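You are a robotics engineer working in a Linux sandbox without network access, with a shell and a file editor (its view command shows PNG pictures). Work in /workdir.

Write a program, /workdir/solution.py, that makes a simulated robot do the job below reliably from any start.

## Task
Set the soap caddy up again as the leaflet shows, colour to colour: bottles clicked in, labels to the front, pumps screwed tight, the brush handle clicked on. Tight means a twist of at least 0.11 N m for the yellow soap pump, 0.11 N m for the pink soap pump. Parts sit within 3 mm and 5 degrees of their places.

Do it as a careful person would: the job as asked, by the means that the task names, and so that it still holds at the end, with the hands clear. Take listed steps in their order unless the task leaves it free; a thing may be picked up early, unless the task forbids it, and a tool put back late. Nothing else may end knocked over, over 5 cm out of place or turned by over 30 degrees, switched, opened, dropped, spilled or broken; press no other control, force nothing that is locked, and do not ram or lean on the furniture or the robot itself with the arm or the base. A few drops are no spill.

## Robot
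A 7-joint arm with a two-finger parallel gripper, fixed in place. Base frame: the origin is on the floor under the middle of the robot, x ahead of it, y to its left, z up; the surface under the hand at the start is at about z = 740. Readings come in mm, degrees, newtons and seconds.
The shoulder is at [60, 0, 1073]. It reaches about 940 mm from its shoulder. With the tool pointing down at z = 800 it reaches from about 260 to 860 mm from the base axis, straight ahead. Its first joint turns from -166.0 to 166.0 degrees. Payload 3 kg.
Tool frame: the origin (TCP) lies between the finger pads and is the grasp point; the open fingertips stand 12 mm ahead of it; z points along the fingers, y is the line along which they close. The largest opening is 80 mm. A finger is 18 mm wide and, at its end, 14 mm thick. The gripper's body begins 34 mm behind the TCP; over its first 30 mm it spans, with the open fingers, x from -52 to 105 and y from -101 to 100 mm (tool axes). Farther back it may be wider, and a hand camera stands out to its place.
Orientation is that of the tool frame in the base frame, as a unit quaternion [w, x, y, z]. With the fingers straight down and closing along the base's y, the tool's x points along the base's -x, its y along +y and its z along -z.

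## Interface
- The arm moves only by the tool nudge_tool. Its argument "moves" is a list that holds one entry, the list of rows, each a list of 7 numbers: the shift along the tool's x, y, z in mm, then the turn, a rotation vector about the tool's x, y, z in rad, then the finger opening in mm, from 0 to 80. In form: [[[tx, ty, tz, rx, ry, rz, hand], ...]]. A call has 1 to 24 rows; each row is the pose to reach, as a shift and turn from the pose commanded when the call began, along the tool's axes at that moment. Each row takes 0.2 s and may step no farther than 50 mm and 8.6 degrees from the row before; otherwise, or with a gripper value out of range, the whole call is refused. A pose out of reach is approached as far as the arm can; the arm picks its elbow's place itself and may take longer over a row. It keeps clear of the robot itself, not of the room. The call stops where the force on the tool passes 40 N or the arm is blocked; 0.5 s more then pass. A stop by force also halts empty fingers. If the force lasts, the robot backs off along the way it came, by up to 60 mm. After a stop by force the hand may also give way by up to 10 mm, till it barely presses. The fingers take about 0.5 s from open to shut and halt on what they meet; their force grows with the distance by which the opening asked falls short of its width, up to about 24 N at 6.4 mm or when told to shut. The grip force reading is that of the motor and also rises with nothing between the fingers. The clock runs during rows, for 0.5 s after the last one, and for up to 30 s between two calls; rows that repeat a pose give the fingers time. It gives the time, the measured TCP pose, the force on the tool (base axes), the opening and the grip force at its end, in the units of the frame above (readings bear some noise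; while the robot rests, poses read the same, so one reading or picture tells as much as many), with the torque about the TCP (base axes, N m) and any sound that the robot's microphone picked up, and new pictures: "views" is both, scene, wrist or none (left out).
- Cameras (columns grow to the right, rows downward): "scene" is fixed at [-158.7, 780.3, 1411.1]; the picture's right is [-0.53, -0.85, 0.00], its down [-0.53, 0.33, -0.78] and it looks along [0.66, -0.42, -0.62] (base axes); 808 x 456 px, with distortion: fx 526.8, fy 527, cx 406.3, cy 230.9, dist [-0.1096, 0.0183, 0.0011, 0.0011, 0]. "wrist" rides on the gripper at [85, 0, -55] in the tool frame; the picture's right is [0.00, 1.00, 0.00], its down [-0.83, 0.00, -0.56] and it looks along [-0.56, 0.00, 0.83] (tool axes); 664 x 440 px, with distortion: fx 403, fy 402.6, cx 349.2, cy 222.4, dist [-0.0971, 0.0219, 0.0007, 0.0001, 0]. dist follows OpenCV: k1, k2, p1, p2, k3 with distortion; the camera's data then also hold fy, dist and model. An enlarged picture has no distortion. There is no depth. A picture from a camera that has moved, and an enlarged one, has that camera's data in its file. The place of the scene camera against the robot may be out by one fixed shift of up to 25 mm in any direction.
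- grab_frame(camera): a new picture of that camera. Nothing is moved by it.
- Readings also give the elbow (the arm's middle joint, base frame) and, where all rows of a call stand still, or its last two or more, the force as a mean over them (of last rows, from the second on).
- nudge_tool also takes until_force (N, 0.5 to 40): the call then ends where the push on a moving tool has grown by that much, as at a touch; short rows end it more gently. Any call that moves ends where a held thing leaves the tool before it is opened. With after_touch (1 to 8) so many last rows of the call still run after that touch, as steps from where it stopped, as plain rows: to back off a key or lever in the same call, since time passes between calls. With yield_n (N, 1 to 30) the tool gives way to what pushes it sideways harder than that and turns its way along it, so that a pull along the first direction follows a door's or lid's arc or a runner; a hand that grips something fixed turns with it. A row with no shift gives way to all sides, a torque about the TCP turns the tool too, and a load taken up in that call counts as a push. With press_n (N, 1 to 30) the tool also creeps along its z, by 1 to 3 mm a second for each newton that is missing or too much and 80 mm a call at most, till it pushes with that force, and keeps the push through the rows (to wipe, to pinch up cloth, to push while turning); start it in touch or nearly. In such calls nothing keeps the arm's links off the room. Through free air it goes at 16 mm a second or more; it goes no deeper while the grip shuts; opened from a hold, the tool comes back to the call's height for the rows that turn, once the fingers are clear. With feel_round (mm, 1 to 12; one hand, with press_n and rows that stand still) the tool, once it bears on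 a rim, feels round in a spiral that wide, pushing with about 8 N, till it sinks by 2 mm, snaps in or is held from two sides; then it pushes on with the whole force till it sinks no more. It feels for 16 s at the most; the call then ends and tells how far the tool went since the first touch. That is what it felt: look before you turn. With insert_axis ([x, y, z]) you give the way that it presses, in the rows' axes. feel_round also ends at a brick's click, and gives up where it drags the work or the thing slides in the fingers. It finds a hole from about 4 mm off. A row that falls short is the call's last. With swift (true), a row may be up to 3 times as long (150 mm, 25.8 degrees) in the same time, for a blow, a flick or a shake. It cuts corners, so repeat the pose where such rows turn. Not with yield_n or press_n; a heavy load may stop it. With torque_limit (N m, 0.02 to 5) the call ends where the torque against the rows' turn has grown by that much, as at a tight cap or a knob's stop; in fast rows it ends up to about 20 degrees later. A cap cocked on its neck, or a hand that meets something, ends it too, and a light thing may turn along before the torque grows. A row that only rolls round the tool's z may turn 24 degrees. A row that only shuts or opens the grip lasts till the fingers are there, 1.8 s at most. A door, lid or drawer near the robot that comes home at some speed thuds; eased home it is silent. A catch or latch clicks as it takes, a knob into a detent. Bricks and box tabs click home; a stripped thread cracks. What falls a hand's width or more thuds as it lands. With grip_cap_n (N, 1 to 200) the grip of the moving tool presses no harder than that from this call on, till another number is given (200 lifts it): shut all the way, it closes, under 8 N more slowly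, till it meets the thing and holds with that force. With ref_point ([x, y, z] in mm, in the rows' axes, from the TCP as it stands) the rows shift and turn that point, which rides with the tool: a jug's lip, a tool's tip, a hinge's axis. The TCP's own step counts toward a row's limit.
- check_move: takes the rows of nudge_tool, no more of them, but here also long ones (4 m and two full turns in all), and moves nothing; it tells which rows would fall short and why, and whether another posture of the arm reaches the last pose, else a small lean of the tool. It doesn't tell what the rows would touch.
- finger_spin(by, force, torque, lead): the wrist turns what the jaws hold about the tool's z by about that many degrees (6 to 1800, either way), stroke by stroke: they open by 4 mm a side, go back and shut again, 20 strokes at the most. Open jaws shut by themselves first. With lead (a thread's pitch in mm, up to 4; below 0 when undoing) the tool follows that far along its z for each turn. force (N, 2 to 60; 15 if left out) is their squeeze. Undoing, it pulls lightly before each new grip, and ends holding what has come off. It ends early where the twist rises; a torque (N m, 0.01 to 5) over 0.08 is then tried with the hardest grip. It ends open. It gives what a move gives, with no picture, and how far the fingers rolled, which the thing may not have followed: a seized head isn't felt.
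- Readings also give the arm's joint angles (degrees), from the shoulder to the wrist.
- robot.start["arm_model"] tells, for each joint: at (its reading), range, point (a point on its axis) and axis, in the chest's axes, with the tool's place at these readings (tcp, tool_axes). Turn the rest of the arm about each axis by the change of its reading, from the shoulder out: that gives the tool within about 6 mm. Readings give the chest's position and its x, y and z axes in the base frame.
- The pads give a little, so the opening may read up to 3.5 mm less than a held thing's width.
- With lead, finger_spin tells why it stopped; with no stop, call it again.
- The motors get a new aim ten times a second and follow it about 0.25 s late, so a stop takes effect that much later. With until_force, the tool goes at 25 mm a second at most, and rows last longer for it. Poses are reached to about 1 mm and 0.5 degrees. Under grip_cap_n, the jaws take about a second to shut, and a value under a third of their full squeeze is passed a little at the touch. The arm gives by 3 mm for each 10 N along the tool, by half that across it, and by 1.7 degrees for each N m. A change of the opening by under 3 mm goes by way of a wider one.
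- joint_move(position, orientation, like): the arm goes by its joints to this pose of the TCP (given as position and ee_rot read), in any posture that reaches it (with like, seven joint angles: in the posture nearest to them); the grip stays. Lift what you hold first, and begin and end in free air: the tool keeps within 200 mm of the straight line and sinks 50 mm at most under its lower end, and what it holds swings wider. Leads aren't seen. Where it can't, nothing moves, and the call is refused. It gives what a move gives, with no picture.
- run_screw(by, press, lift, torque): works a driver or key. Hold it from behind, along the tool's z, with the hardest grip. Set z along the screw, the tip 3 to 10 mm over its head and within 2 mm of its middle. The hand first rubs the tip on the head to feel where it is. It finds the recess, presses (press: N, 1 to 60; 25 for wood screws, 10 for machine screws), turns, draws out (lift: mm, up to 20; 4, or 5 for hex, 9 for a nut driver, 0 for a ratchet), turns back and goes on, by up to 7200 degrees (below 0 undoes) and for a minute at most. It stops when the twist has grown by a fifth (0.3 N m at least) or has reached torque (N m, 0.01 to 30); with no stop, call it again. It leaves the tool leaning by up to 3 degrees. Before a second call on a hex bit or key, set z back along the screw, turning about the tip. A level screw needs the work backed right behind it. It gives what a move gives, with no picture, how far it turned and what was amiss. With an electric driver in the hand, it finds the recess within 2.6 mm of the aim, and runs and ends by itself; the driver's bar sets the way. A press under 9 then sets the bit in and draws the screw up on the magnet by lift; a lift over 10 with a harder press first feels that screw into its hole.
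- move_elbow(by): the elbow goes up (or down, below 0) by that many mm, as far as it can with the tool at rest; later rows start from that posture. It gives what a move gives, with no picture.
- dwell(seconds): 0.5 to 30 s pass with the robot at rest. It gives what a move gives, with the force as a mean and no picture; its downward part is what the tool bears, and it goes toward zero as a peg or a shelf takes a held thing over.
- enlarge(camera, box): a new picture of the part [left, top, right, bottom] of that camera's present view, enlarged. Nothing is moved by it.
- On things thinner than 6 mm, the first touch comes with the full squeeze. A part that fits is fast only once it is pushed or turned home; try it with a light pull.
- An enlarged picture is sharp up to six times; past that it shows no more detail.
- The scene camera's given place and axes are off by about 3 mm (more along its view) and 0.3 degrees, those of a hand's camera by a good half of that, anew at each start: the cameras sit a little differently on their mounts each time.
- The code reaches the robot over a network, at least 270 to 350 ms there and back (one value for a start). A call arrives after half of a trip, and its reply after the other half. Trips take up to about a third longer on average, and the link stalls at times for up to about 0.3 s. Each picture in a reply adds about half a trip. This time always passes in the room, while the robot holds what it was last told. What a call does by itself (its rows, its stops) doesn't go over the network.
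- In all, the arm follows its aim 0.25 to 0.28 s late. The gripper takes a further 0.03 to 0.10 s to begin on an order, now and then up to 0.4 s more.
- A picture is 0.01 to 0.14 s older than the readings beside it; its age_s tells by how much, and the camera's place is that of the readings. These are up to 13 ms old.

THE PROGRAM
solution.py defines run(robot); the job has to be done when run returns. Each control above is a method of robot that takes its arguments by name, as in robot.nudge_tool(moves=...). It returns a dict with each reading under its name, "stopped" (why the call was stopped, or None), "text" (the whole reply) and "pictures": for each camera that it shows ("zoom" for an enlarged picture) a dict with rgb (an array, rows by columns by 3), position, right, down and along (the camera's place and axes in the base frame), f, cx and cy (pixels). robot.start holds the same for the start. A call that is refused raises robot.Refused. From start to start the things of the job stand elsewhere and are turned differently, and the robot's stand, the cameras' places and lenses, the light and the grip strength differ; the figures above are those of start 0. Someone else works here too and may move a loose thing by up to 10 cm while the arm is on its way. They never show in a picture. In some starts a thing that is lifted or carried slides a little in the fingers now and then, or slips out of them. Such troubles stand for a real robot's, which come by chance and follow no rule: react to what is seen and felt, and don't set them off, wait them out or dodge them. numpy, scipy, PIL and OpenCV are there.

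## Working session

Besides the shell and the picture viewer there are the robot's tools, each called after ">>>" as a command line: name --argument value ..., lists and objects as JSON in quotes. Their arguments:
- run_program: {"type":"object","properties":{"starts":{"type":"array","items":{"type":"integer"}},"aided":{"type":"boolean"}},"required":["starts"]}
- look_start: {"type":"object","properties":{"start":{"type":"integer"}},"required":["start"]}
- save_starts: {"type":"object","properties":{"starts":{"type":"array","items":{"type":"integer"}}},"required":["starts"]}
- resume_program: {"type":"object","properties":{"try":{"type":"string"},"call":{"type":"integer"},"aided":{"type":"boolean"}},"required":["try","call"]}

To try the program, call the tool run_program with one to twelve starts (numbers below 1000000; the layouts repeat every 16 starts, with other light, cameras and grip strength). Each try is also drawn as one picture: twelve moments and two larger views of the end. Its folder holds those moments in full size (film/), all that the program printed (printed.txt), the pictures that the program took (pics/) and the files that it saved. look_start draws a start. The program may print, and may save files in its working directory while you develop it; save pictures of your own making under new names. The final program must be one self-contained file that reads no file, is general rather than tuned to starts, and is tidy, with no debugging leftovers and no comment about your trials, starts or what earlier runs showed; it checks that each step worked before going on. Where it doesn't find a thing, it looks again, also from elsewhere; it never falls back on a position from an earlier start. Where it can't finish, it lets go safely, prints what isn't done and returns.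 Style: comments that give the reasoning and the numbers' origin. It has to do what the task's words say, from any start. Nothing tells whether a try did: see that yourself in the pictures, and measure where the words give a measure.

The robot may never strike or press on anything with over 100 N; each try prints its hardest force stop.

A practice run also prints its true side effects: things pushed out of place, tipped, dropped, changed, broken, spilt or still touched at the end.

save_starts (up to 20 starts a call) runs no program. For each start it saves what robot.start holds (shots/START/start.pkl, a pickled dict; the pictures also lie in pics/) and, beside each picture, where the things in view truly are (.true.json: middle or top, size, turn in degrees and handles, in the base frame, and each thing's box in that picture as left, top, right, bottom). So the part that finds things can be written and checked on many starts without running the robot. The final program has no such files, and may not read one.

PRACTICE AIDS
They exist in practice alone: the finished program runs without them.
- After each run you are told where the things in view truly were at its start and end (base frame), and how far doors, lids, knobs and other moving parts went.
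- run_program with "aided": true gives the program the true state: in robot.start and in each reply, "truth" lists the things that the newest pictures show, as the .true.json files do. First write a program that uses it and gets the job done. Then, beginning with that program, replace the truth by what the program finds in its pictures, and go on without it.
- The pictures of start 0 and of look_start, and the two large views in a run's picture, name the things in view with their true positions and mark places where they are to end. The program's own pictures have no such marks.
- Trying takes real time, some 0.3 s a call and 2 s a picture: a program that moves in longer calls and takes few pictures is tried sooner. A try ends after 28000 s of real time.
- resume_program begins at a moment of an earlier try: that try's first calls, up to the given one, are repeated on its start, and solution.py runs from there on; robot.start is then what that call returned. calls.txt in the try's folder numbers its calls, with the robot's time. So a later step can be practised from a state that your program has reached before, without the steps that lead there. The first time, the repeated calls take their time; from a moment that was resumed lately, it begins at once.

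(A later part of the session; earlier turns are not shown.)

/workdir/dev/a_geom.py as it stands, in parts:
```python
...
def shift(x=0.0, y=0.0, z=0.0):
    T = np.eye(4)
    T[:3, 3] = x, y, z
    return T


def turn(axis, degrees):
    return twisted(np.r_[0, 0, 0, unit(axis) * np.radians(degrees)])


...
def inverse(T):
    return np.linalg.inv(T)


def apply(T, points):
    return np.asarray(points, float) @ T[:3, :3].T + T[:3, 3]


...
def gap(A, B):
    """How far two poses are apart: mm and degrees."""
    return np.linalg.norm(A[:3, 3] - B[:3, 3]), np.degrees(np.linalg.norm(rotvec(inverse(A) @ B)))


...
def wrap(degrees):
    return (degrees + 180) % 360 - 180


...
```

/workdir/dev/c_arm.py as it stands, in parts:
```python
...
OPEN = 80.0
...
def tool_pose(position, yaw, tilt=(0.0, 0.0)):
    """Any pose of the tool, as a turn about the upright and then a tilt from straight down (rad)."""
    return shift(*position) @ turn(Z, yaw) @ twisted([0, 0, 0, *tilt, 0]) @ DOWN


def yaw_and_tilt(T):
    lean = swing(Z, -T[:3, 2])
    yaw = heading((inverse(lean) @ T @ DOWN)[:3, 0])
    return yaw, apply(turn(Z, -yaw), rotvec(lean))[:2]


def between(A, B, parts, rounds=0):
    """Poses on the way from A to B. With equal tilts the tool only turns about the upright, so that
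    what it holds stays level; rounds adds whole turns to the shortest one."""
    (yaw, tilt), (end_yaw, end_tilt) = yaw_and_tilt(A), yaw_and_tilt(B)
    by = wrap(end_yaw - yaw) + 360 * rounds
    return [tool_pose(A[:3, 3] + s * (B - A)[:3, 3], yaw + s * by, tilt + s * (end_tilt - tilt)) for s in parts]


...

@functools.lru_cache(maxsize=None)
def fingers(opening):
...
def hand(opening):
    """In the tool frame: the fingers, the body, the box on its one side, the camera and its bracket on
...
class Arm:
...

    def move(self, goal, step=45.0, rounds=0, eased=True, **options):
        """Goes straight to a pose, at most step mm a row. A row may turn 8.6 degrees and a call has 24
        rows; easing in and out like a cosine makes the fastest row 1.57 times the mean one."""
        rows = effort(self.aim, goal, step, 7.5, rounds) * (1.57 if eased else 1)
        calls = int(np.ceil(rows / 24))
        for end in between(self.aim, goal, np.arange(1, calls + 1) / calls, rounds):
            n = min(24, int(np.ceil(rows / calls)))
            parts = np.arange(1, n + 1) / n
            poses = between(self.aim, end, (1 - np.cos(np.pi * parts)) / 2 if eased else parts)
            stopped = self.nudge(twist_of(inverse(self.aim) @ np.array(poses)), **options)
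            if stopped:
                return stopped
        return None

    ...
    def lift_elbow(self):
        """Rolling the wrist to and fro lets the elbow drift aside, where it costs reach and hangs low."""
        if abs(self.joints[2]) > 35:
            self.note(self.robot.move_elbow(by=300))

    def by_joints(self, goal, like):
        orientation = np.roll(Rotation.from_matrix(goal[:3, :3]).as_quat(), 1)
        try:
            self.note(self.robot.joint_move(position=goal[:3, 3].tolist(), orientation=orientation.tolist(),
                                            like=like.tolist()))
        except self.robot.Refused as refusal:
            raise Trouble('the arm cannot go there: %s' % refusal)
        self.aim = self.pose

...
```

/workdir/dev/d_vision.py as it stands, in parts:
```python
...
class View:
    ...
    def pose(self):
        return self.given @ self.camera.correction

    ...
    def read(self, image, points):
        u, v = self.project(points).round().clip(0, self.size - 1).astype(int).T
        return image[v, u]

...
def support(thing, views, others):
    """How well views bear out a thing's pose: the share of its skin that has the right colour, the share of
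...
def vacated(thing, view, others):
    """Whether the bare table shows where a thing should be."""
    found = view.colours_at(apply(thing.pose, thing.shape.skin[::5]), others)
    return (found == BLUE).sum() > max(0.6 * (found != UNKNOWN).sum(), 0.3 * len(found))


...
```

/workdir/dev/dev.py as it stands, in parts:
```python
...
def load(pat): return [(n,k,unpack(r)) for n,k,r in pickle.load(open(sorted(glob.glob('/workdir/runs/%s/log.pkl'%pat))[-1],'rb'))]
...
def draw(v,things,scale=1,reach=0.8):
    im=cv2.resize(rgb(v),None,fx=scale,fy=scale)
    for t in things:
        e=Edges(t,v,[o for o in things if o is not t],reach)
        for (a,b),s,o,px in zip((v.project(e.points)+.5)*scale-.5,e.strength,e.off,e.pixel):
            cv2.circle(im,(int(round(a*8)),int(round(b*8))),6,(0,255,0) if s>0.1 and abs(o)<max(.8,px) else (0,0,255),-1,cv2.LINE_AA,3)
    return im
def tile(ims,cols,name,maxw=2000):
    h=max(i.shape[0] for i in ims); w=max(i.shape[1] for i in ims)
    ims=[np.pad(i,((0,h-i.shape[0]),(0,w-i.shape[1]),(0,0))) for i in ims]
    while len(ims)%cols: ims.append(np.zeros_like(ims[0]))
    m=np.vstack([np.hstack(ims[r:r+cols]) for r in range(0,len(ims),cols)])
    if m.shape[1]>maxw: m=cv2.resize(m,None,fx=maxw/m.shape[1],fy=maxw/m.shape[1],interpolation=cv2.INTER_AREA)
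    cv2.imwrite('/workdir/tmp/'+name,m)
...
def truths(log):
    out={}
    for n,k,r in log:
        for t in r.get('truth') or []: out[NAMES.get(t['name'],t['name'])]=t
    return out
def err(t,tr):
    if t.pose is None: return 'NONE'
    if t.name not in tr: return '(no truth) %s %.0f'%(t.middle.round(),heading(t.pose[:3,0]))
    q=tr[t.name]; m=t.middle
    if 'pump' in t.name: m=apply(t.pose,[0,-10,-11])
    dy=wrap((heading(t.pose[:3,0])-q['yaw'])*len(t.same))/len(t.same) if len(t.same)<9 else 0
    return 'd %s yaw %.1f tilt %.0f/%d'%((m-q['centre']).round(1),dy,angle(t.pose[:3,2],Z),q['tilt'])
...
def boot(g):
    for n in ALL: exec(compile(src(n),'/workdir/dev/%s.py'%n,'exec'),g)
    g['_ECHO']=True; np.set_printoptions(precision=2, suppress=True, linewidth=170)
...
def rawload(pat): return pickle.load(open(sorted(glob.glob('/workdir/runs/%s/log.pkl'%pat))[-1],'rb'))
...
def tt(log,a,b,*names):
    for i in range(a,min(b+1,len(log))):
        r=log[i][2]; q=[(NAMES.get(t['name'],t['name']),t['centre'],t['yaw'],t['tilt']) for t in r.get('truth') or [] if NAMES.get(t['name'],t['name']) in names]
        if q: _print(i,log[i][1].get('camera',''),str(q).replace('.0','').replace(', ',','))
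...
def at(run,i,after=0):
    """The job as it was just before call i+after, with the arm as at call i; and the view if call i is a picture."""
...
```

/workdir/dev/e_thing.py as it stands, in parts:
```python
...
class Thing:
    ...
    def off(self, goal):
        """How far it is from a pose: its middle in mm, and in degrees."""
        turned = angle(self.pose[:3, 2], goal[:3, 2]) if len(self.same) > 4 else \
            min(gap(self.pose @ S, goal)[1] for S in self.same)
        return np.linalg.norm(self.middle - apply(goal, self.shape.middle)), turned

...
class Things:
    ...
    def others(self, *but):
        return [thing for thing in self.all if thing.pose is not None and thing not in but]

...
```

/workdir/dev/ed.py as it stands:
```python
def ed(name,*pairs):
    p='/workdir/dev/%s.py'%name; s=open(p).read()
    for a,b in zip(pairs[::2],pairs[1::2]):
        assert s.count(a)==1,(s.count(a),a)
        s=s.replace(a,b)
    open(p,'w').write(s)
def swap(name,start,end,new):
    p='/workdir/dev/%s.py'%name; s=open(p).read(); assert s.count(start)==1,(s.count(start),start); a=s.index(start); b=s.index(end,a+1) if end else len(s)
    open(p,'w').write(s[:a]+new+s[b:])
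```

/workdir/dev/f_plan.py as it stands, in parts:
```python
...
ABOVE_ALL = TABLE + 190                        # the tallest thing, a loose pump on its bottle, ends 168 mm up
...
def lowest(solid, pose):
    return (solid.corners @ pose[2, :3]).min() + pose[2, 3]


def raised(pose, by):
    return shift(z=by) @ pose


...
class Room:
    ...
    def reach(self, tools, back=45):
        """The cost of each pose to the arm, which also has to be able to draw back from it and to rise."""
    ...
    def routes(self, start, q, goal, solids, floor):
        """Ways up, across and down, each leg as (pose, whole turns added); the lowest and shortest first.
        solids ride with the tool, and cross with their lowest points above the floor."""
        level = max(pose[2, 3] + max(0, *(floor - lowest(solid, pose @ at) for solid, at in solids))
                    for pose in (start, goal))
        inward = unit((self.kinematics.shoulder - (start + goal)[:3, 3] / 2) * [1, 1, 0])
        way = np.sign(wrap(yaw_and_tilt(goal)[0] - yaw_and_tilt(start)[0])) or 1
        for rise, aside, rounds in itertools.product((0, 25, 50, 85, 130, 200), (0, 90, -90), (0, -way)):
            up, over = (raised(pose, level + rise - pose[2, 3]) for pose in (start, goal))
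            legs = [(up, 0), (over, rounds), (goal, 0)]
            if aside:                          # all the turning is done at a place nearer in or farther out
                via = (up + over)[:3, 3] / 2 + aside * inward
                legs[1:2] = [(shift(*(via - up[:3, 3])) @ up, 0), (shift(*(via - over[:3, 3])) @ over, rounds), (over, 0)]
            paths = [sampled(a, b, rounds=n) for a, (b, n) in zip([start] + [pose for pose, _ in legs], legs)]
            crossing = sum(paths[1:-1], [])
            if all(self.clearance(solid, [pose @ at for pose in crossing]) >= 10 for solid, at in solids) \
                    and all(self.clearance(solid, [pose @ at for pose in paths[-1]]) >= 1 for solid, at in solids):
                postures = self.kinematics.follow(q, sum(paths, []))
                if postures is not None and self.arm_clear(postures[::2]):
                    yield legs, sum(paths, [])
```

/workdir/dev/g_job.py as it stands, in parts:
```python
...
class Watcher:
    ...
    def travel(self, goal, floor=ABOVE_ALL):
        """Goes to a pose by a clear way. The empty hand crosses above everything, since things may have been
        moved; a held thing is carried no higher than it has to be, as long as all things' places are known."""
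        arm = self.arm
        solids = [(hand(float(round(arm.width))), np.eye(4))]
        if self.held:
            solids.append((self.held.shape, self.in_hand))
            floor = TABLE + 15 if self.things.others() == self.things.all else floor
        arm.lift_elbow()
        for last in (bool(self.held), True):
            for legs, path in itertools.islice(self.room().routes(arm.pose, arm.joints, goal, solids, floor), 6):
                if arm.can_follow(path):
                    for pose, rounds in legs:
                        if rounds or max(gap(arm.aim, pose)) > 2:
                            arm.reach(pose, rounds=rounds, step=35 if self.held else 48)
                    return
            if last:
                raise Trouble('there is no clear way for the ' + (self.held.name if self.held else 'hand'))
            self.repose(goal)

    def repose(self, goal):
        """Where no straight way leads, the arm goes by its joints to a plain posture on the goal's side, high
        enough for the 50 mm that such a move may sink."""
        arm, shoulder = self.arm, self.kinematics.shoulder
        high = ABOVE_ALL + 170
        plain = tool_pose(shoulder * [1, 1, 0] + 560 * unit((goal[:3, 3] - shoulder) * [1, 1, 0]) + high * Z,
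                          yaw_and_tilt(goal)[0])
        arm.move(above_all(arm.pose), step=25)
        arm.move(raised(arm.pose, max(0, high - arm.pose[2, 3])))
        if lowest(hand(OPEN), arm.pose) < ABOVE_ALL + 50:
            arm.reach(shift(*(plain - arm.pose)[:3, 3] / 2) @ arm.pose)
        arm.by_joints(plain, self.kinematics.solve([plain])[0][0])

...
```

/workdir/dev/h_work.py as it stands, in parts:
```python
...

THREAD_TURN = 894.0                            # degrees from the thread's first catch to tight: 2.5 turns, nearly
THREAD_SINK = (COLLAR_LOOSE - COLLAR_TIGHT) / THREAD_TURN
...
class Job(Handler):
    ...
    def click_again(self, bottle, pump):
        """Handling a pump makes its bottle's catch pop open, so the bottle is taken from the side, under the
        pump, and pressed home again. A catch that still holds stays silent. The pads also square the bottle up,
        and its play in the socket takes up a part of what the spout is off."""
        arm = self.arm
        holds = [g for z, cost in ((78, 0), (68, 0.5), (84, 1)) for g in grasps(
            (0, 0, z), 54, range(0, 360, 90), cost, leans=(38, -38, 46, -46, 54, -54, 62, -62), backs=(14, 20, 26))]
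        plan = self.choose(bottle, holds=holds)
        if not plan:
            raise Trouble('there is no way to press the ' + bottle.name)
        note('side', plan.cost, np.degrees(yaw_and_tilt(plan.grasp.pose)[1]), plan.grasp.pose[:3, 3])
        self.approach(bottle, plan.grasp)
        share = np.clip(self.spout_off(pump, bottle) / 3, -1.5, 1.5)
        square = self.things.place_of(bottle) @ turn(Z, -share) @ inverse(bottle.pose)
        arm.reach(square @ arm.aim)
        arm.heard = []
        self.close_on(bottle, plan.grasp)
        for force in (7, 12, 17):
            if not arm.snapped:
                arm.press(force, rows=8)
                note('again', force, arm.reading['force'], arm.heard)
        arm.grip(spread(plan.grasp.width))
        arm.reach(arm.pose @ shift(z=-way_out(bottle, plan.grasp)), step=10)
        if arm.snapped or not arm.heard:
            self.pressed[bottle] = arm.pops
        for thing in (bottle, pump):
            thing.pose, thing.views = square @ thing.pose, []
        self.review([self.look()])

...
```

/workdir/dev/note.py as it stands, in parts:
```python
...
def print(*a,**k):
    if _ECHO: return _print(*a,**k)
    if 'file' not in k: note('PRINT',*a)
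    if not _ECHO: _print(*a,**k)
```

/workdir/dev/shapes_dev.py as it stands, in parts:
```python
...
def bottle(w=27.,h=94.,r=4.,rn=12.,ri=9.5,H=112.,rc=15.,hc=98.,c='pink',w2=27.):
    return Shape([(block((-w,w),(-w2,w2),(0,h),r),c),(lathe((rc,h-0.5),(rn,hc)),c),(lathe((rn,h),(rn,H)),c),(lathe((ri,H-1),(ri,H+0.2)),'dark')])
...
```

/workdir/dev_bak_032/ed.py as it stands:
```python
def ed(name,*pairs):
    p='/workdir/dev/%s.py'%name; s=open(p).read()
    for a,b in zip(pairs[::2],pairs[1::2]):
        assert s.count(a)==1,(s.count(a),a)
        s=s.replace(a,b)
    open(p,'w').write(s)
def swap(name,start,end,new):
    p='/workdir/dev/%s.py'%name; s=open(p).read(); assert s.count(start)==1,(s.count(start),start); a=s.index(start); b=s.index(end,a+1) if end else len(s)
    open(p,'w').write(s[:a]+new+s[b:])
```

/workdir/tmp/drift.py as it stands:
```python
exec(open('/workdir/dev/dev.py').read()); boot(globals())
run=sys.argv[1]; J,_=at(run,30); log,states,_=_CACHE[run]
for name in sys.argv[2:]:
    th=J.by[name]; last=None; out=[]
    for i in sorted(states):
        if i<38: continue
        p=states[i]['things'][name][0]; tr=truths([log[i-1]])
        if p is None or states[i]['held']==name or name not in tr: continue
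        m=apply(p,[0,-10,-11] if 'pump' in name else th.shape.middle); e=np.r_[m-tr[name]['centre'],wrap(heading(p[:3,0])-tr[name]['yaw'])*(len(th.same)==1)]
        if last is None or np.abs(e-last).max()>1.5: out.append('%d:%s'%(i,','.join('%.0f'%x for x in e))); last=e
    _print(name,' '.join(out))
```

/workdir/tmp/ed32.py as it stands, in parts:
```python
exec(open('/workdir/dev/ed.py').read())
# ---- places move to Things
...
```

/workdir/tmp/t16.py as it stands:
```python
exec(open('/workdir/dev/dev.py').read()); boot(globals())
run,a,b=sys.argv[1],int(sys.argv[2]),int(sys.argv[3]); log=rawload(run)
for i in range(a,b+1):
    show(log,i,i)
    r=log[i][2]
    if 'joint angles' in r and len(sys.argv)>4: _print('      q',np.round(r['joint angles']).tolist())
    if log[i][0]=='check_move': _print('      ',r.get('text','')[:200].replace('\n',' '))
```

```bash
cd /workdir; export OMP_NUM_THREADS=1 OPENBLAS_NUM_THREADS=1; python tmp/t16.py 032_start5 328 348 q; python tmp/t16.py 032_start9 305 313 q
```

```text
328 nudge 19x[0.0,0.1,-0.0,0.0,0.1,-90.0] g46  t759.6 p[280.3,264.8,942.6] y47.4 f[-0.4,0.0,-0.4] tq0.02 w46.2
      q [78.0, -26.0, -31.0, 164.0, -20.0, 41.0, 18.0]
329 nudge 19x[-0.1,0.1,0.2,-0.0,0.1,-89.9] g46  t764.5 p[280.5,265.2,941.7] y136.9 f[0.5,-0.5,-0.5] tq0.02 w46.2
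      q [94.0, -32.0, -49.0, 162.0, -34.0, 46.0, -62.0]
330 nudge 14x[-0.1,0.1,69.3,0.0,-0.0,-0.1] g46 {'until_': 3.5} t768.2 p[280.7,264.3,873.3] y136.9 f[-0.2,0.1,0.1] tq0.01 w46.2
      q [102.0, -17.0, -60.0, 165.0, -32.0, 28.0, -64.0]
331 nudge 1x[0.0,0.0,0.0,0.0,0.0,0.0] g0  t769.5 p[280.9,264.3,873.5] y136.9 f[0.15,-0.1,0.2] tq-0.01 w32.9
      q [102.0, -17.0, -60.0, 165.0, -32.0, 28.0, -64.0]
332 nudge 18x[0.0,0.0,1.6,0.0,0.0,180.0] g0 {'torque': 0.131} t774.0 p[279.8,265.2,871.7] y-43.3 f[-4.0,-0.1,3.6] tq0.00 w32.9
      q [72.0, -10.0, -25.0, 166.0, -11.0, 24.0, 101.0]
333 nudge 1x[0.0,0.0,0.0,0.0,0.0,0.0] g46  t776.1 p[279.7,265.2,871.7] y-43.5 f[-0.16,-0.05,0.28] tq0.00 w45.9
      q [72.0, -10.0, -25.0, 166.0, -11.0, 24.0, 101.0]
334 nudge 5x[-0.0,-0.2,-70.6,-0.0,0.0,-0.0] g46  t778.0 p[280.5,264.5,942.6] y-43.1 f[0.0,-0.5,-0.5] tq0.02 w45.9
      q [69.0, -25.0, -21.0, 164.0, -13.0, 40.0, 103.0]
335 grab_ wrist
336 check
       every row is in reach
337 nudge 19x[-0.1,0.0,-0.2,-0.0,0.2,90.0] g46  t783.1 p[281.2,264.7,942.5] y-106.5 f[0.2,0.2,0.1] tq0.05 w45.9
      q [-9.0, -47.0, 65.0, 160.0, 52.0, 58.0, 119.0]
338 nudge 19x[-0.2,-0.8,-0.1,-0.1,0.1,116.6] g46  t784.4 p[281.1,264.7,942.4] y-106.4 f[0.4,0.8,-0.3] tq0.00 w45.9
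      q [-9.0, -47.0, 65.0, 160.0, 52.0, 58.0, 119.0]
339 nudge 1x[0.0,0.0,0.0,0.0,0.0,0.0] g80  t785.7 p[281.1,264.7,942.5] y-106.4 f[0.08,0.07,-0.41] tq-0.03 w80.0
      q [-9.0, -47.0, 65.0, 160.0, 52.0, 58.0, 119.0]
340 move_ t787.1 p[281.1,264.7,942.5] y-106.4 f[0.0,-0.6,-0.2] tq-0.01 w80.0
      q [-9.0, -47.0, 65.0, 160.0, 52.0, 58.0, 119.0]
341 nudge 1x[0.0,-0.0,-0.1,0.0,0.0,-0.0] g46  t789.3 p[281.1,264.7,942.5] y-106.4 f[-0.5,-0.1,-0.1] tq0.02 w45.9
      q [-9.0, -47.0, 65.0, 160.0, 52.0, 58.0, 119.0]
342 nudge 6x[0.2,-0.3,-157.5,0.0,0.0,-0.0] g46  t790.4 p[281.0,264.7,943.6] y-106.4 f[-0.8,-0.9,-0.5] tq-0.02 w45.9
      q [-9.0, -47.0, 65.0, 160.0, 52.0, 58.0, 119.0]
343 nudge 5x[98.9,42.3,-78.1,0.0,0.0,-0.0] g46  t791.5 p[281.1,264.7,943.6] y-106.4 f[-0.1,-0.3,-1.4] tq-0.01 w45.9
      q [-9.0, -47.0, 65.0, 160.0, 52.0, 58.0, 119.0]
344 nudge 1x[0.0,0.0,0.0,0.0,0.0,0.0] g80  t792.8 p[281.1,264.7,943.6] y-106.4 f[0.08,0.3,-0.01] tq0.03 w80.1
      q [-9.0, -47.0, 65.0, 160.0, 52.0, 58.0, 119.0]
345 move_ t794.1 p[281.1,264.7,943.6] y-106.4 f[-0.1,-0.3,0.0] tq-0.01 w80.1
      q [-9.0, -47.0, 65.0, 160.0, 52.0, 58.0, 119.0]
346 nudge 1x[0.0,0.0,0.0,0.0,0.0,-0.0] g46  t796.2 p[281.1,264.7,943.6] y-106.4 f[0.1,0.02,0.16] tq0.01 w46.1
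      q [-9.0, -47.0, 65.0, 160.0, 52.0, 58.0, 119.0]
347 nudge 6x[0.2,-0.3,-156.4,0.0,0.0,-0.0] g46  t797.3 p[281.1,264.7,943.6] y-106.4 f[-0.2,-1.2,-0.9] tq-0.02 w46.1
      q [-9.0, -47.0, 65.0, 160.0, 52.0, 58.0, 119.0]
348 nudge 5x[98.9,42.3,-78.1,0.0,0.0,-0.0] g46  t798.4 p[281.1,264.7,943.6] y-106.4 f[0.3,0.1,0.0] tq-0.02 w46.1
      q [-9.0, -47.0, 65.0, 160.0, 52.0, 58.0, 119.0]
305 nudge 1x[0.0,0.0,0.0,0.0,0.0,0.0] g0  t698.8 p[702.4,403.5,873.2] y115.6 f[0.2,-0.16,1.45] tq-0.02 w32.8
      q [28.0, 51.0, 6.0, 70.0, -6.0, 59.0, -81.0]
306 nudge 18x[0.0,0.0,1.6,0.0,0.0,180.0] g0 {'torque': 0.131} t703.2 p[701.1,402.7,872.1] y-64.4 f[-1.7,-1.1,1.2] tq-0.06 w32.5
      q [48.0, 54.0, -24.0, 69.0, 22.0, 62.0, 87.0]
307 nudge 1x[0.0,0.0,0.0,0.0,0.0,0.0] g46  t704.4 p[701.8,402.9,871.0] y-64.3 f[-0.32,-0.67,-0.14] tq-0.01 w45.7
      q [48.0, 54.0, -23.0, 70.0, 22.0, 60.0, 86.0]
308 nudge 5x[0.1,0.1,-70.6,-0.0,0.0,-0.0] g46  t706.4 p[701.2,403.2,943.1] y-64.3 f[0.8,-0.1,0.5] tq0.01 w45.7
      q [48.0, 49.0, -24.0, 68.0, 20.0, 67.0, 88.0]
309 grab_ wrist
310 check
       every row is in reach
311 nudge 19x[-0.5,-0.4,-0.4,-0.0,-0.2,90.0] g46  t711.6 p[702.0,402.5,943.2] y-112.6 f[0.8,0.5,-0.2] tq0.01 w45.7
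      q [70.0, 84.0, -92.0, 64.0, 85.0, 94.0, 119.0]
312 nudge 19x[-1.0,-0.3,0.1,-0.2,-0.0,131.7] g46  t712.8 p[702.0,401.0,942.7] y-112.6 f[0.7,0.0,0.4] tq-0.01 w45.7
      q [70.0, 86.0, -96.0, 64.0, 90.0, 97.0, 119.0]
313 nudge 1x[0.0,0.0,0.0,0.0,0.0,0.0] g80  t714.0 p[702.0,401.0,942.8] y-112.6 f[-0.27,-0.42,-0.09] tq0.02 w79.9
      q [70.0, 86.0, -96.0, 64.0, 90.0, 97.0, 119.0]
```

```bash
cd /workdir; export OMP_NUM_THREADS=1 OPENBLAS_NUM_THREADS=1; python tmp/t16.py 032_start7 1 828 | grep STOP | grep -v "torque against\|twist" | cut -c1-260; sed -n 48,100p runs/032_start7/notes.txt | grep -v "track\|way " | cut -c1-170; python tmp/thr.py 032_start7 032_start4 032_start9 032_start5; grep -h "tight " runs/032_start*/notes.txt | grep -v "done\|PRINT"
```

```text
184 nudge 16x[0.0,0.0,0.0,0.0,0.0,0.0] g0 {'press_': 6,'insert': [0.03447982641039057,-0.0018067244965231065,0.9994037609081242],'yield_': 1} t397.6 p[429.6,350.0,837.3] y154.1 f[-0.31,-0.91,0.27] tq0.06 w53.8 STOP stopped in row 12: the force on the tool pass
327 nudge 24x[0.0,0.0,0.2,0.0,0.0,24.0] g0 {'torque': 0.131} t747.4 p[429.9,349.4,869.1] y52.1 f[-0.5,-0.3,-0.8] tq0.01 w33.0 STOP stopped in row 24: the torque grew by the amount asked; the commanded 
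477 nudge 24x[0.0,0.0,0.2,0.0,0.0,24.0] g0 {'torque': 0.131} t1105.7 p[429.9,348.6,869.9] y65.3 f[-1.4,-0.2,-0.1] tq0.05 w33.4 STOP stopped in row 12: the torque grew by the amount asked; the commanded 
569 nudge 24x[0.0,0.0,0.2,0.0,0.0,23.3] g0 {'torque': 0.131} t1316.6 p[633.4,249.4,869.2] y70.8 f[-0.3,-0.3,0.1] tq0.04 w33.6 STOP stopped in row 4: the torque grew by the amount asked; the commanded p
732 nudge 20x[0.0,0.0,0.2,0.0,0.0,19.2] g0 {'torque': 0.131} t1699.6 p[634.0,249.2,869.8] y66.5 f[-1.4,-0.3,0.2] tq0.02 w33.2 STOP stopped in row 7: the torque grew by the amount asked; the commanded p
[209] seat pink bottle high 0.43 [0.3, -0.31] [0.4, 0.4, 3.4] ['snap']
[212] done pink bottle clicked in place True
[212] aside yellow pump [np.float64(15.32136822491293), np.float64(17.172234849839544)] [688.56, 52.14, 822.0] 23
[218] PRINT yellow pump on its bottle: the yellow pump has shifted
[219] done yellow pump on its bottle False
[219] aside yellow pump [np.float64(12.526194589951153), np.float64(12.966779648921218)] [688.56, 52.14, 822.0] 23
[227] PRINT yellow pump on its bottle: the yellow pump has shifted
[230] done yellow pump on its bottle False
[230] aside yellow pump [np.float64(12.915721290469168), np.float64(15.495611552799849)] [688.56, 52.14, 822.0] 23
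[242] in hand yellow pump 0.77 [0.16, 0.5, 0.95, -0.36, 0.04, 0.17]
[249] in hand yellow pump 0.86 [-0.2, -0.71, -0.98, 0.19, -0.36, -0.1]
[252] seat yellow pump high 0.37 [0.87, -0.06] [-0.3, 0.1, 2.6] []
[252] seat yellow pump high 0.37 [0.87, -0.06] [-0.3, 0.1, 2.6] []
[255] plan yellow pump 1.97 tilt [0.0, 0.0] [0.0, 0.0, 17.0]
[267] in hand yellow pump 0.86 [0.05, 0.01, 0.73, 0.1, 0.04, 0.01]
[272] in hand yellow pump 0.85 [1.09, 0.4, 0.13, -0.15, 0.11, 0.0]
[275] seat yellow pump high -0.56 [0.06, 0.29] [0.0, -1.8, 5.0] ['pop']
[275] seat yellow pump high -0.56 [0.06, 0.29] [0.0, -1.8, 5.0] ['pop']
[278] done yellow pump on its bottle True
[285] stroke 285.00 284.98 False [-0.8, 1.3, 1.8] [-0.06, 0.01, -0.03] ['pop']
[288] thread 284.98 203.78 -138.70 -28.39
[294] stroke 210.00 495.07 False [-1.4, 2.0, 5.2] [-0.07, 0.03, -0.01] ['pop']
[297] thread 495.07 363.48 11.20 -28.71
[304] stroke 180.00 675.07 False [-1.6, -0.2, 4.2] [-0.14, 0.18, 0.0] ['pop']
[307] thread 675.07 450.05 -168.80 -27.44
[316] stroke 180.00 855.23 False [-0.3, -1.6, -0.8] [-0.16, 0.05, 0.01] ['pop']
[319] thread 855.23 625.09 11.05 -27.61
[327] stroke 68.77 904.32 True [-0.5, -0.3, -0.8] [-0.01, 0.02, 0.01] ['pop']
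[329] tighten [0.06, 0.26]
[332] thread 904.32 699.54 -38.04 -27.58
[332] done yellow pump tight True
[342] tight -5.55 894.00 1.73
[351] tight -4.86 894.00 3.75
[351] PRINT yellow pump facing the front: the spout is -5 degrees off
[352] done yellow pump facing the front False
[361] stroke -195.00 709.19 False [-0.6, 2.4, 0.0] [0.17, 0.04, 0.01] ['pop']
[364] thread 709.19 507.61 162.49 -26.03
[371] stroke -180.00 529.08 False [-1.3, 2.6, 0.1] [0.26, 0.07, -0.01] ['pop']
== 032_start7

252 y start 346 z811:
275 y start 174 z849: [285/283 z46] [495/493 z45] [675/673 z44] [855/853 z43] [904/900 z42] TIGHT true -6 seen -5.55; TIGHT true -6 seen -4.86; [709/709 z44] [529/529 z45] [349/348 z47] [169/169 z48] [-10/-9 z50]
425 y start 176 z849: [270/268 z48] [495/491 z46] [676/673 z44] [855/852 z43] [895/892 z42] TIGHT true 4 seen 3.77;
514 p start 176 z849: [285/284 z46] [525/525 z44] [705/705 z43] [885/883 z42] [888/889 z42] TIGHT true 7 seen 7.08; TIGHT true 7 seen 7.52; [723/726 z44] [543/546 z45] [363/367 z47] [183/187 z48] [3/6 z50] [-20/-16 z50]
677 p start 175 z849: [285/285 z47] [525/523 z45] [706/704 z44] [885/882 z42] [891/890 z42] TIGHT true 5 seen 4.61; TIGHT true 5 seen 4.32;
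== 032_start4

247 y start 176 z849: [240/239 z47] [420/419 z45] [600/600 z44] [780/778 z42] [891/890 z41] TIGHT true 6 seen 5.54; TIGHT true 6 seen 5.07; [621/623 z44] [441/444 z45] [261/263 z47] [81/83 z48] [-20/-14 z49]
397 y start 173 z849: [240/240 z47] [420/420 z45] [600/599 z44] [780/779 z42] [891/892 z41] TIGHT true 1 seen 0.66;
485 p start 170 z849: [240/238 z47] [420/418 z45] [601/597 z44] [781/778 z42] [892/894 z41] TIGHT true -4 seen -3.93;
== 032_start9

191 y start 172 z849: [270/269 z48] [480/478 z46] [661/658 z44] [841/838 z43] [895/893 z42] TIGHT true -1 seen 0.45;
277 p start 174 z849: [285/284 z47] [496/495 z46] [676/673 z44] [855/851 z43] [893/891 z42] TIGHT true 3 seen 3.23;
== 032_start5

210 y start 173 z849: [195/196 z47] [376/375 z47] [556/555 z45] [736/735 z44] [895/894 z42] TIGHT true -1 seen 0.35;
296 p start 173 z849: [180/179 z47] [360/359 z47] [540/539 z45] [721/718 z44]
[320] tight 5.54 894.00 1.27
[327] tight 5.07 894.00 2.95
[466] tight 0.66 891.46 1.31
[566] tight -3.93 891.46 1.28
[276] tight 0.35 894.00 1.04
[342] tight -5.55 894.00 1.73
[351] tight -4.86 894.00 3.75
[493] tight 3.77 896.43 2.10
[586] tight 7.08 896.43 1.87
[595] tight 7.52 896.43 3.90
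[751] tight 4.61 892.67 1.72
[761] tight 4.32 892.67 4.61
[256] tight 0.45 894.00 1.42
[353] tight 3.23 894.00 1.43
```

```bash
cd /workdir; export OMP_NUM_THREADS=1 OPENBLAS_NUM_THREADS=1; python tmp/t16.py 032_start7 178 192 | cut -c1-330; python - <<'E'
import pickle
log=pickle.load(open('/workdir/runs/032_start7/log.pkl','rb')); print(log[184][2]['text'][:900])
E
grep -n "^\[1[6-9]" runs/032_start7/notes.txt | cut -c1-170; python tmp/drift.py 032_start7 "yellow pump" "yellow bottle" "caddy" | cut -c1-900
```

```text
178 nudge 3x[0.3,0.1,-59.1,0.0,-0.0,0.0] g0  t387.1 p[286.5,424.4,896.7] y174.4 f[-0.6,-1.5,-1.9] tq-0.01 w53.8
179 nudge 8x[151.4,62.2,1.0,0.1,-0.7,20.5] g0  t389.5 p[431.4,348.9,893.3] y154.0 f[-0.1,-0.3,-3.4] tq0.01 w53.8
180 nudge 2x[0.1,-0.3,24.6,0.1,0.1,0.0] g0  t390.8 p[431.7,349.4,868.6] y154.0 f[1.2,-0.1,-2.1] tq-0.02 w53.8
181 grab_ wrist
182 nudge 1x[0.6,-0.2,-0.8,0.2,-1.4,-0.0] g0  t392.9 p[431.4,350.6,868.6] y154.0 f[1.1,0.7,-3.1] tq0.00 w53.8
183 nudge 4x[1.0,0.2,19.5,0.0,0.0,0.0] g0 {'until_': 3.5} t394.6 p[431.6,350.6,850.3] y154.0 f[0.9,-0.9,-1.5] tq-0.01 w53.8
184 nudge 16x[0.0,0.0,0.0,0.0,0.0,0.0] g0 {'press_': 6,'insert': [0.03447982641039057,-0.0018067244965231065,0.9994037609081242],'yield_': 1} t397.6 p[429.6,350.0,837.3] y154.1 f[-0.31,-0.91,0.27] tq0.06 w53.8 STOP stopped in row 12: the force on the tool passed its limit at 40 N (the H:snap
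185 nudge 1x[0.0,0.0,0.0,0.0,0.0,0.0] g66  t399.0 p[430.7,350.2,838.5] y154.1 f[-0.77,-0.29,-0.34] tq0.02 w66.0
186 nudge 6x[0.6,-0.5,-51.1,0.0,0.0,0.0] g66  t401.1 p[432.7,347.9,888.3] y154.1 f[0.3,0.6,0.1] tq-0.01 w66.0
187 grab_ wrist
188 check
       every row is in reach
189 nudge 2x[-0.9,1.0,-53.7,0.0,0.0,-0.0] g66  t403.8 p[435.9,347.1,940.7] y154.1 f[-0.5,1.4,-0.5] tq-0.01 w66.0
190 nudge 16x[-85.4,-104.3,2.1,1.3,1.5,75.5] g66  t407.9 p[402.8,480.1,942.1] y78.6 f[-0.5,-0.3,-0.2] tq-0.02 w66.0
191 grab_ wrist
192 grab_ scene
t: 397.6
position: [429.6, 350.0, 837.3]
ee_rot: [-0.003, 0.974, -0.224, -0.016]
force: [-2.2, -1.3, -2.6]
mean force: [-0.31, -0.91, 0.27]
wrist_torque: [-0.07, -0.2, 0.06]
grip_width: 53.8
grip_force: 34.5
joint angles: [28.9, 18.2, 13.4, 135.0, -5.2, 28.1, -107.7]
elbow: [204.6, 103.1, 1350.0]
joints allow a turn about the tool's z of: [270.0, -140.0]
chest position: [0.0, -0.0, 1073.0]
chest axes: [[1.0, 0.0, 0.0], [0.0, 1.0, 0.0], [0.0, 0.0, 1.0]]
heard: snap
stops so far: 1, the hardest at 40 N
stopped in row 12: the force on the tool passed its limit at 40 N (the readings are from after the stop); the commanded pose is now the measured one
34:[162] seat brush head high 0.29 [0.58, 1.37] [0.5, -0.3, 4.3] []
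35:[162] seat brush head high 0.29 [0.58, 1.37] [0.5, -0.3, 4.3] []
36:[165] done brush head in place True
37:[165] way yellow bottle 0.54
38:[165] plan yellow bottle 0.00 tilt [0.0, 0.0] [0.0, 0.0, 83.0]
39:[176] in hand yellow bottle 0.95 [-2.15, -0.35, 0.38, 0.01, 0.67, -0.02]
40:[181] in hand yellow bottle 0.94 [-0.78, 0.14, 0.51, -0.14, 1.39, 0.03]
41:[184] seat yellow bottle high -0.75 [-2.41, 0.35] [-2.2, -1.3, -2.6] ['snap']
42:[187] done yellow bottle clicked in place True
43:[187] way pink bottle 1.54
44:[187] plan pink bottle 0.18 tilt [0.0, 0.0] [0.0, 0.0, 83.0]
45:[199] in hand pink bottle 0.89 [-1.08, -0.87, -0.71, 0.28, 0.94, -0.05]
yellow pump 38:1,-11,-16,176 39:4,-11,-17,172 40:1,-0,-1,-0 44:2,0,-2,3 103:-4,1,4,1 219:1,-1,5,0 225:0,-0,3,0 228:-1,0,1,-0 236:-0,-0,-0,-0 262:2,-0,1,0 277:0,-1,-0,-0 279:0,-1,-0,-2 285:15,8,2,-122 286:0,0,-1,-2 304:0,-1,-0,-2 305:0,0,-1,-3 315:2,-2,-1,-3 316:-13,8,-0,96 317:-1,1,-2,-3 318:0,-1,-2,-3 327:4,-0,-1,24 328:-1,-0,-2,-4 331:1,-0,-1,-4 333:1,0,1,-4 343:1,-0,0,1 361:-0,2,-1,-5 362:0,0,-1,1 371:0,-1,-1,-4 372:0,-0,-1,3 382:-2,-1,-1,-3 383:0,0,-1,2 393:-0,-2,-1,-4 394:2,1,-1,3 395:-0,-1,-1,3 404:-1,0,-2,-3 405:-1,0,-1,4 413:1,-1,0,-1 437:14,10,1,-121 438:-1,1,-0,-1 440:1,-0,-1,-1 457:-1,2,-2,-2 458:2,-1,-1,-2 466:-15,8,-0,98 467:-2,1,-2,-3 468:1,-2,-2,-3 477:5,-1,-2,25 478:-1,-1,-2,-4 482:0,-1,-1,-2 486:1,0,1,-1 774:2,-2,1,-1
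yellow bottle 38:0,-3,0,0 39:1,-1,0,0 285:-0,-0,-0,3 289:1,-0,-0,-0 316:-1,-1,-1,-1 318:1,-2,-1,-0 333:2,1,-1,0 361:1,0,-1,-4 365:0,-1,-1,-1 383:0,-0,-1,1 393:-0,-1,-1,-2 394:-0,1,-1,0 395:-0,-1,-1,0 426:2,-0,-0,-0 437:-0,-0,-1,2 441:1,-1,-1,0 457:-1,0,-1,-2 458:1,-1,-1,-2 466:-0,-1,-1,-1 468:2,-1,-1,-1 477:0,-2,-1,1 486:2,1,-1,0 774:1,-1,-0,1
caddy 38:-2,-3,1,-0 39:0,-1,1,-0 210:2,-2,1,0 365:-0,-1,1,-0 486:1,0,1,-0 515:1,-1,1,-0
```

```bash
cd /workdir; export OMP_NUM_THREADS=1 OPENBLAS_NUM_THREADS=1; sed -n 1,22p runs/032_start7/notes.txt | cut -c1-150; python tmp/drift.py 032_start7 rack | cut -c1-300; cat > tmp/t17.py <<'E'
exec(open('/workdir/dev/dev.py').read()); boot(globals())
run='032_start7'; log=rawload(run); tt(log,30,110,'rack')
for i in (44,45,46,47,48):
  if log[i][0]=='grab_frame':
    J,v=at(run,i); t=J.by['rack']; print(i,log[i][1],t.pose is not None and (err(t,J.tr),support(t,[v],J.things.others(t)),vacated(t,v,J.things.others(t)),np.linalg.norm(v.pose[:3,3]-t.middle)))
E
python tmp/t17.py | cut -c1-200 | tail -22
```

```text
[39] done the table looked over True
[39] way yellow pump 0.05
[43] way yellow pump 0.51
[43] done yellow pump found True
[43] way pink pump 1.98
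[43] done pink pump found True
[43] way rack inf
[43] plan rack 7.11 tilt [0.0, 32.0] [-15.18, 0.0, 46.09]
[48] PRINT rack in place: moved: rack
[49] done rack in place False
[91] way rack inf
[91] done rack found True
[91] plan rack 2.09 tilt [0.0, 0.0] [23.0, 0.0, 41.0]
[103] in hand rack 0.77 [-0.02, -0.64, -0.06, 0.17, -0.77, 0.14]
[109] in hand rack 0.83 [0.14, -0.3, -0.93, -0.37, 0.43, -0.09]
[109] track caddy [-0.86, 0.69] 0.01
[112] seat rack high 0.74 [-0.47, 0.01] [-0.7, 0.2, 3.9] []
[112] seat rack high 0.74 [-0.47, 0.01] [-0.7, 0.2, 3.9] []
[115] done rack in place True
[115] way sponge 1.15
[115] plan sponge 4.16 tilt [0.0, -10.0] [0.35, -0.0, 56.97]
[128] in hand sponge 0.94 [-0.25, -0.45, -0.01, -0.16, -0.06, 0.02]
rack 38:19,484,18,-0 39:20,488,18,-0 52:27,501,19,0 84:2,-0,-0,-0 365:0,-0,-0,-0 828:2,-1,0,-0
91 wrist [('rack',[501,105,763],-28,0)]
92  [('rack',[501,105,763],-28,0)]
93  [('rack',[501,105,763],-28,0)]
94  [('rack',[501,105,763],-28,0)]
95 wrist [('rack',[501,105,763],-28,0)]
96 scene [('rack',[501,105,763],-28,0)]
97  [('rack',[501,105,763],-28,0)]
98  [('rack',[501,105,763],-28,0)]
99 wrist [('rack',[501,105,763],-28,0)]
100  [('rack',[501,105,763],-28,0)]
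101  [('rack',[502,105,763],-28,0)]
102  [('rack',[501,106,794],-28,0)]
103 wrist [('rack',[501,106,794],-28,0)]
104  [('rack',[501,106,795],-28,0)]
105  [('rack',[502,106,822],-28,0)]
106  [('rack',[422,169,821],-28,0)]
107  [('rack',[503,312,821],-26,1)]
108  [('rack',[503,313,798],-26,1)]
109 wrist [('rack',[503,313,798],-26,1)]
110  [('rack',[502,314,797],-27,0)]
47 {'camera': 'wrist'} ('d [ 19.9 487.6  17.7] yaw 73.3 tilt 45/0', (np.float64(0.9240422071844677), np.float64(0.2901050919610024), np.float64(1.0)), np.False_, np.float64(232.90775482357026))
48 {'camera': 'scene'} ('d [ 19.9 487.6  17.7] yaw 73.3 tilt 45/0', (np.float64(0.8921816174864), np.float64(0.4912840732069784), np.float64(0.893029038445729)), np.False_, np.float64(1205.07650182109
```

```bash
cd /workdir; export OMP_NUM_THREADS=1 OPENBLAS_NUM_THREADS=1; python - <<'E'
exec(open('/workdir/dev/ed.py').read())
# turning: carry the planned turn itself, not a count of whole turns
swap('c_arm','def between(A, B','@functools.lru_cache','''def between(A, B, parts, turning=0.0):
    """Poses on the way from A to B. With equal tilts the tool only turns about the upright, so that what it
    holds stays level; of the turns that lead there it makes the one nearest to so many degrees."""
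    (yaw, tilt), (end_yaw, end_tilt) = yaw_and_tilt(A), yaw_and_tilt(B)
    by = turning + wrap(end_yaw - yaw - turning)
    return [tool_pose(A[:3, 3] + s * (B - A)[:3, 3], yaw + s * by, tilt + s * (end_tilt - tilt)) for s in parts]


def effort(A, B, mm, degrees, turning=0.0):
    """How many steps of so many mm and degrees the way from A to B takes."""
    (yaw, tilt), (end_yaw, end_tilt) = yaw_and_tilt(A), yaw_and_tilt(B)
    turned = np.hypot(turning + wrap(end_yaw - yaw - turning), np.degrees(np.linalg.norm(end_tilt - tilt)))
    return max(gap(A, B)[0] / mm, turned / degrees, 1e-6)


def sampled(A, B, turning):
    n = int(np.ceil(effort(A, B, 20, 8, turning)))
    return between(A, B, np.arange(1, n + 1) / n, turning)


''')
ed('c_arm','step=45.0, rounds=0, eased','step=45.0, turning=0.0, eased','effort(self.aim, goal, step, 7.5, rounds)','effort(self.aim, goal, step, 7.5, turning)',
'np.arange(1, calls + 1) / calls, rounds):','np.arange(1, calls + 1) / calls, turning):',
'''    def by_joints(self''','''    def unwind(self):
        """Rolls the wrist away from its end, where the arm can come to a deadlock."""
        by = np.clip(self.joints[6] - self.kinematics.limits[:, 6].mean(), -90, 90)
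        self.move(self.aim @ turn(Z, -by))
        self.lift_elbow()

    def by_joints(self''')
ed('f_plan','each leg as (pose, whole turns added)','each leg as (pose, degrees turned)',
'''        way = np.sign(wrap(yaw_and_tilt(goal)[0] - yaw_and_tilt(start)[0])) or 1
        for rise, aside, rounds in itertools.product((0, 25, 50, 85, 130, 200), (0, 90, -90), (0, -way)):''',
'''        short = wrap(yaw_and_tilt(goal)[0] - yaw_and_tilt(start)[0])
        turnings = short, short - np.copysign(360, short)
        for rise, aside, turning in itertools.product((0, 25, 50, 85, 130, 200), (0, 90, -90), turnings):''',
'legs = [(up, 0), (over, rounds), (goal, 0)]','legs = [(up, 0), (over, turning), (goal, 0)]',
'''                legs[1:2] = [(shift(*(via - up[:3, 3])) @ up, 0), (shift(*(via - over[:3, 3])) @ over, rounds), (over, 0)]
            paths = [sampled(a, b, rounds=n) for a, (b, n) in zip([start] + [pose for pose, _ in legs], legs)]''',
'''                before, after = (shift(*(via - pose[:3, 3])) @ pose for pose in (up, over))
                legs[1:2] = [(before, 0), (after, turning), (over, 0)]
            paths = [sampled(a, *leg) for a, leg in zip([start] + [pose for pose, _ in legs], legs)]''')
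ed('g_job','''                    for pose, rounds in legs:
                        if rounds or max(gap(arm.aim, pose)) > 2:
                            arm.reach(pose, rounds=rounds, step=35 if self.held else 48)''','''                    for pose, turning in legs:
                        if max(abs(turning), *gap(arm.aim, pose)) > 2:
                            arm.reach(pose, turning=turning, step=35 if self.held else 48)''',
'''        arm.move(raised(arm.pose, max(0, high - arm.pose[2, 3])))
        if lowest(hand(OPEN), arm.pose) < ABOVE_ALL + 50:
            arm.reach(shift(*(plain - arm.pose)[:3, 3] / 2) @ arm.pose)
''','''        for remedy in (arm.unwind, lambda: arm.move(shift(*(plain - arm.pose)[:3, 3] / 2) @ arm.pose)):
            arm.move(raised(arm.pose, max(0, high - arm.pose[2, 3])))
            if lowest(hand(OPEN), arm.pose) < ABOVE_ALL + 50:
                remedy()
''')
ed('h_work','THREAD_TURN = 894.0 ','THREAD_TURN = 892.0 ',
'''        and its play in the socket takes up a part of what the spout is off."""''','''        to within a degree; its play in the socket takes up a part of what the spout is off."""''',
'turn(Z, -share) @ inverse(bottle.pose)','turn(Z, 1 - share) @ inverse(bottle.pose)')
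E
grep -n "rounds" dev/[c-h]_*.py | cut -c1-140; cat > tmp/t18.py <<'E'
exec(open('/workdir/dev/dev.py').read()); boot(globals())
for run in sys.argv[1:]:
    log=rawload(run); st=pickle.load(open('/workdir/runs/%s/states.pkl'%run,'rb')); tr=truths(log[:60]); T=Things() if 'T' not in globals() else T
    i=int(open('/workdir/runs/%s/notes.txt'%run).read().split(']')[0][1:])+1; out=[]
    for t in T.all:
        t.pose=st[i]['things'][t.name][0]
        if t.pose is None or t.name not in tr: out.append(t.name+' NONE'); continue
        m=apply(t.pose,[0,-10,-11]) if 'pump' in t.name else t.middle; d=m-tr[t.name]['centre']
        if t.printed or np.linalg.norm(d)>4: out.append('%s %s'%(t.name,err(t,tr)))
    print(run,'; '.join(out))
E
python tmp/t18.py 032_start7 032_start9 032_start4 032_start5
```

```text
dev/c_arm.py:90:    def solve(self, poses, q=None, rounds=25):
dev/c_arm.py:104:        for _ in range(rounds):
dev/c_arm.py:121:            (q,), (spare,) = self.solve([pose], q[None], rounds=8)
dev/f_plan.py:101:                spare = np.minimum(spare, self.kinematics.solve(poses, q, rounds=12)[1])
dev/g_job.py:110:        def rounds():
dev/g_job.py:118:        for poses, freedom in rounds():
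032_start7 leaflet d [ 37.6 -36.   -1.4] yaw -0.5 tilt 0/0; rack d [ 19.9 487.6  17.7] yaw 73.3 tilt 45/0
032_start9 leaflet d [ 6.1 -9.7 -1.4] yaw 0.4 tilt 0/0; rack d [-214.4   -2.4  -62.2] yaw 3.6 tilt 0/2
032_start4 leaflet d [ 28.5 -26.9  -1.4] yaw 0.1 tilt 0/0; rack d [-264.    56.2  -35.2] yaw -9.0 tilt 0/2
032_start5 leaflet d [ 27.2 -26.2  -1.4] yaw 0.4 tilt 0/0; rack d [-272.7   45.8  -37.3] yaw -70.1 tilt 0/1
```

```bash
cd /workdir; export OMP_NUM_THREADS=1 OPENBLAS_NUM_THREADS=1; cat > tmp/t19.py <<'E'
exec(open('/workdir/dev/dev.py').read()); boot(globals())
ims=[]
for run in sys.argv[1:]:
    log=rawload(run); n=int(open('/workdir/runs/%s/notes.txt'%run).read().split(']')[0][1:])
    idx=[i for i in range(n+1) if log[i][0]=='grab_frame']; got=[]
    for i in idx[:5]+idx[-1:]:
        J,v=at(run,i,n+1-i); L=J.things.leaflet; sh=support(L,[v],[])[2]; im=draw(v,[L],reach=2)
        got.append((sh+(i==idx[-1])*9,cv2.resize(im,(560,int(560*im.shape[0]/im.shape[1])))))
    ims+=[im for _,im in sorted(got,key=lambda p:-p[0])[:3]]
    print([t for t in log[idx[-1]][2]['truth'] if t['name']=='leaflet'])
tile(ims,3,'a.png')
E
python tmp/t19.py 032_start7 032_start4
```

```text
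[{'name': 'leaflet', 'centre': [711.0, 525.0, 873.0], 'size': [420.0, 193.0, 265.0], 'yaw': -43.0, 'tilt': 0, 'foot_top_z': [740.0, 1005.0]}]
[{'name': 'leaflet', 'centre': [704.0, 719.0, 873.0], 'size': [420.0, 193.0, 265.0], 'yaw': -44.0, 'tilt': 0, 'foot_top_z': [740.0, 1005.0]}]
```

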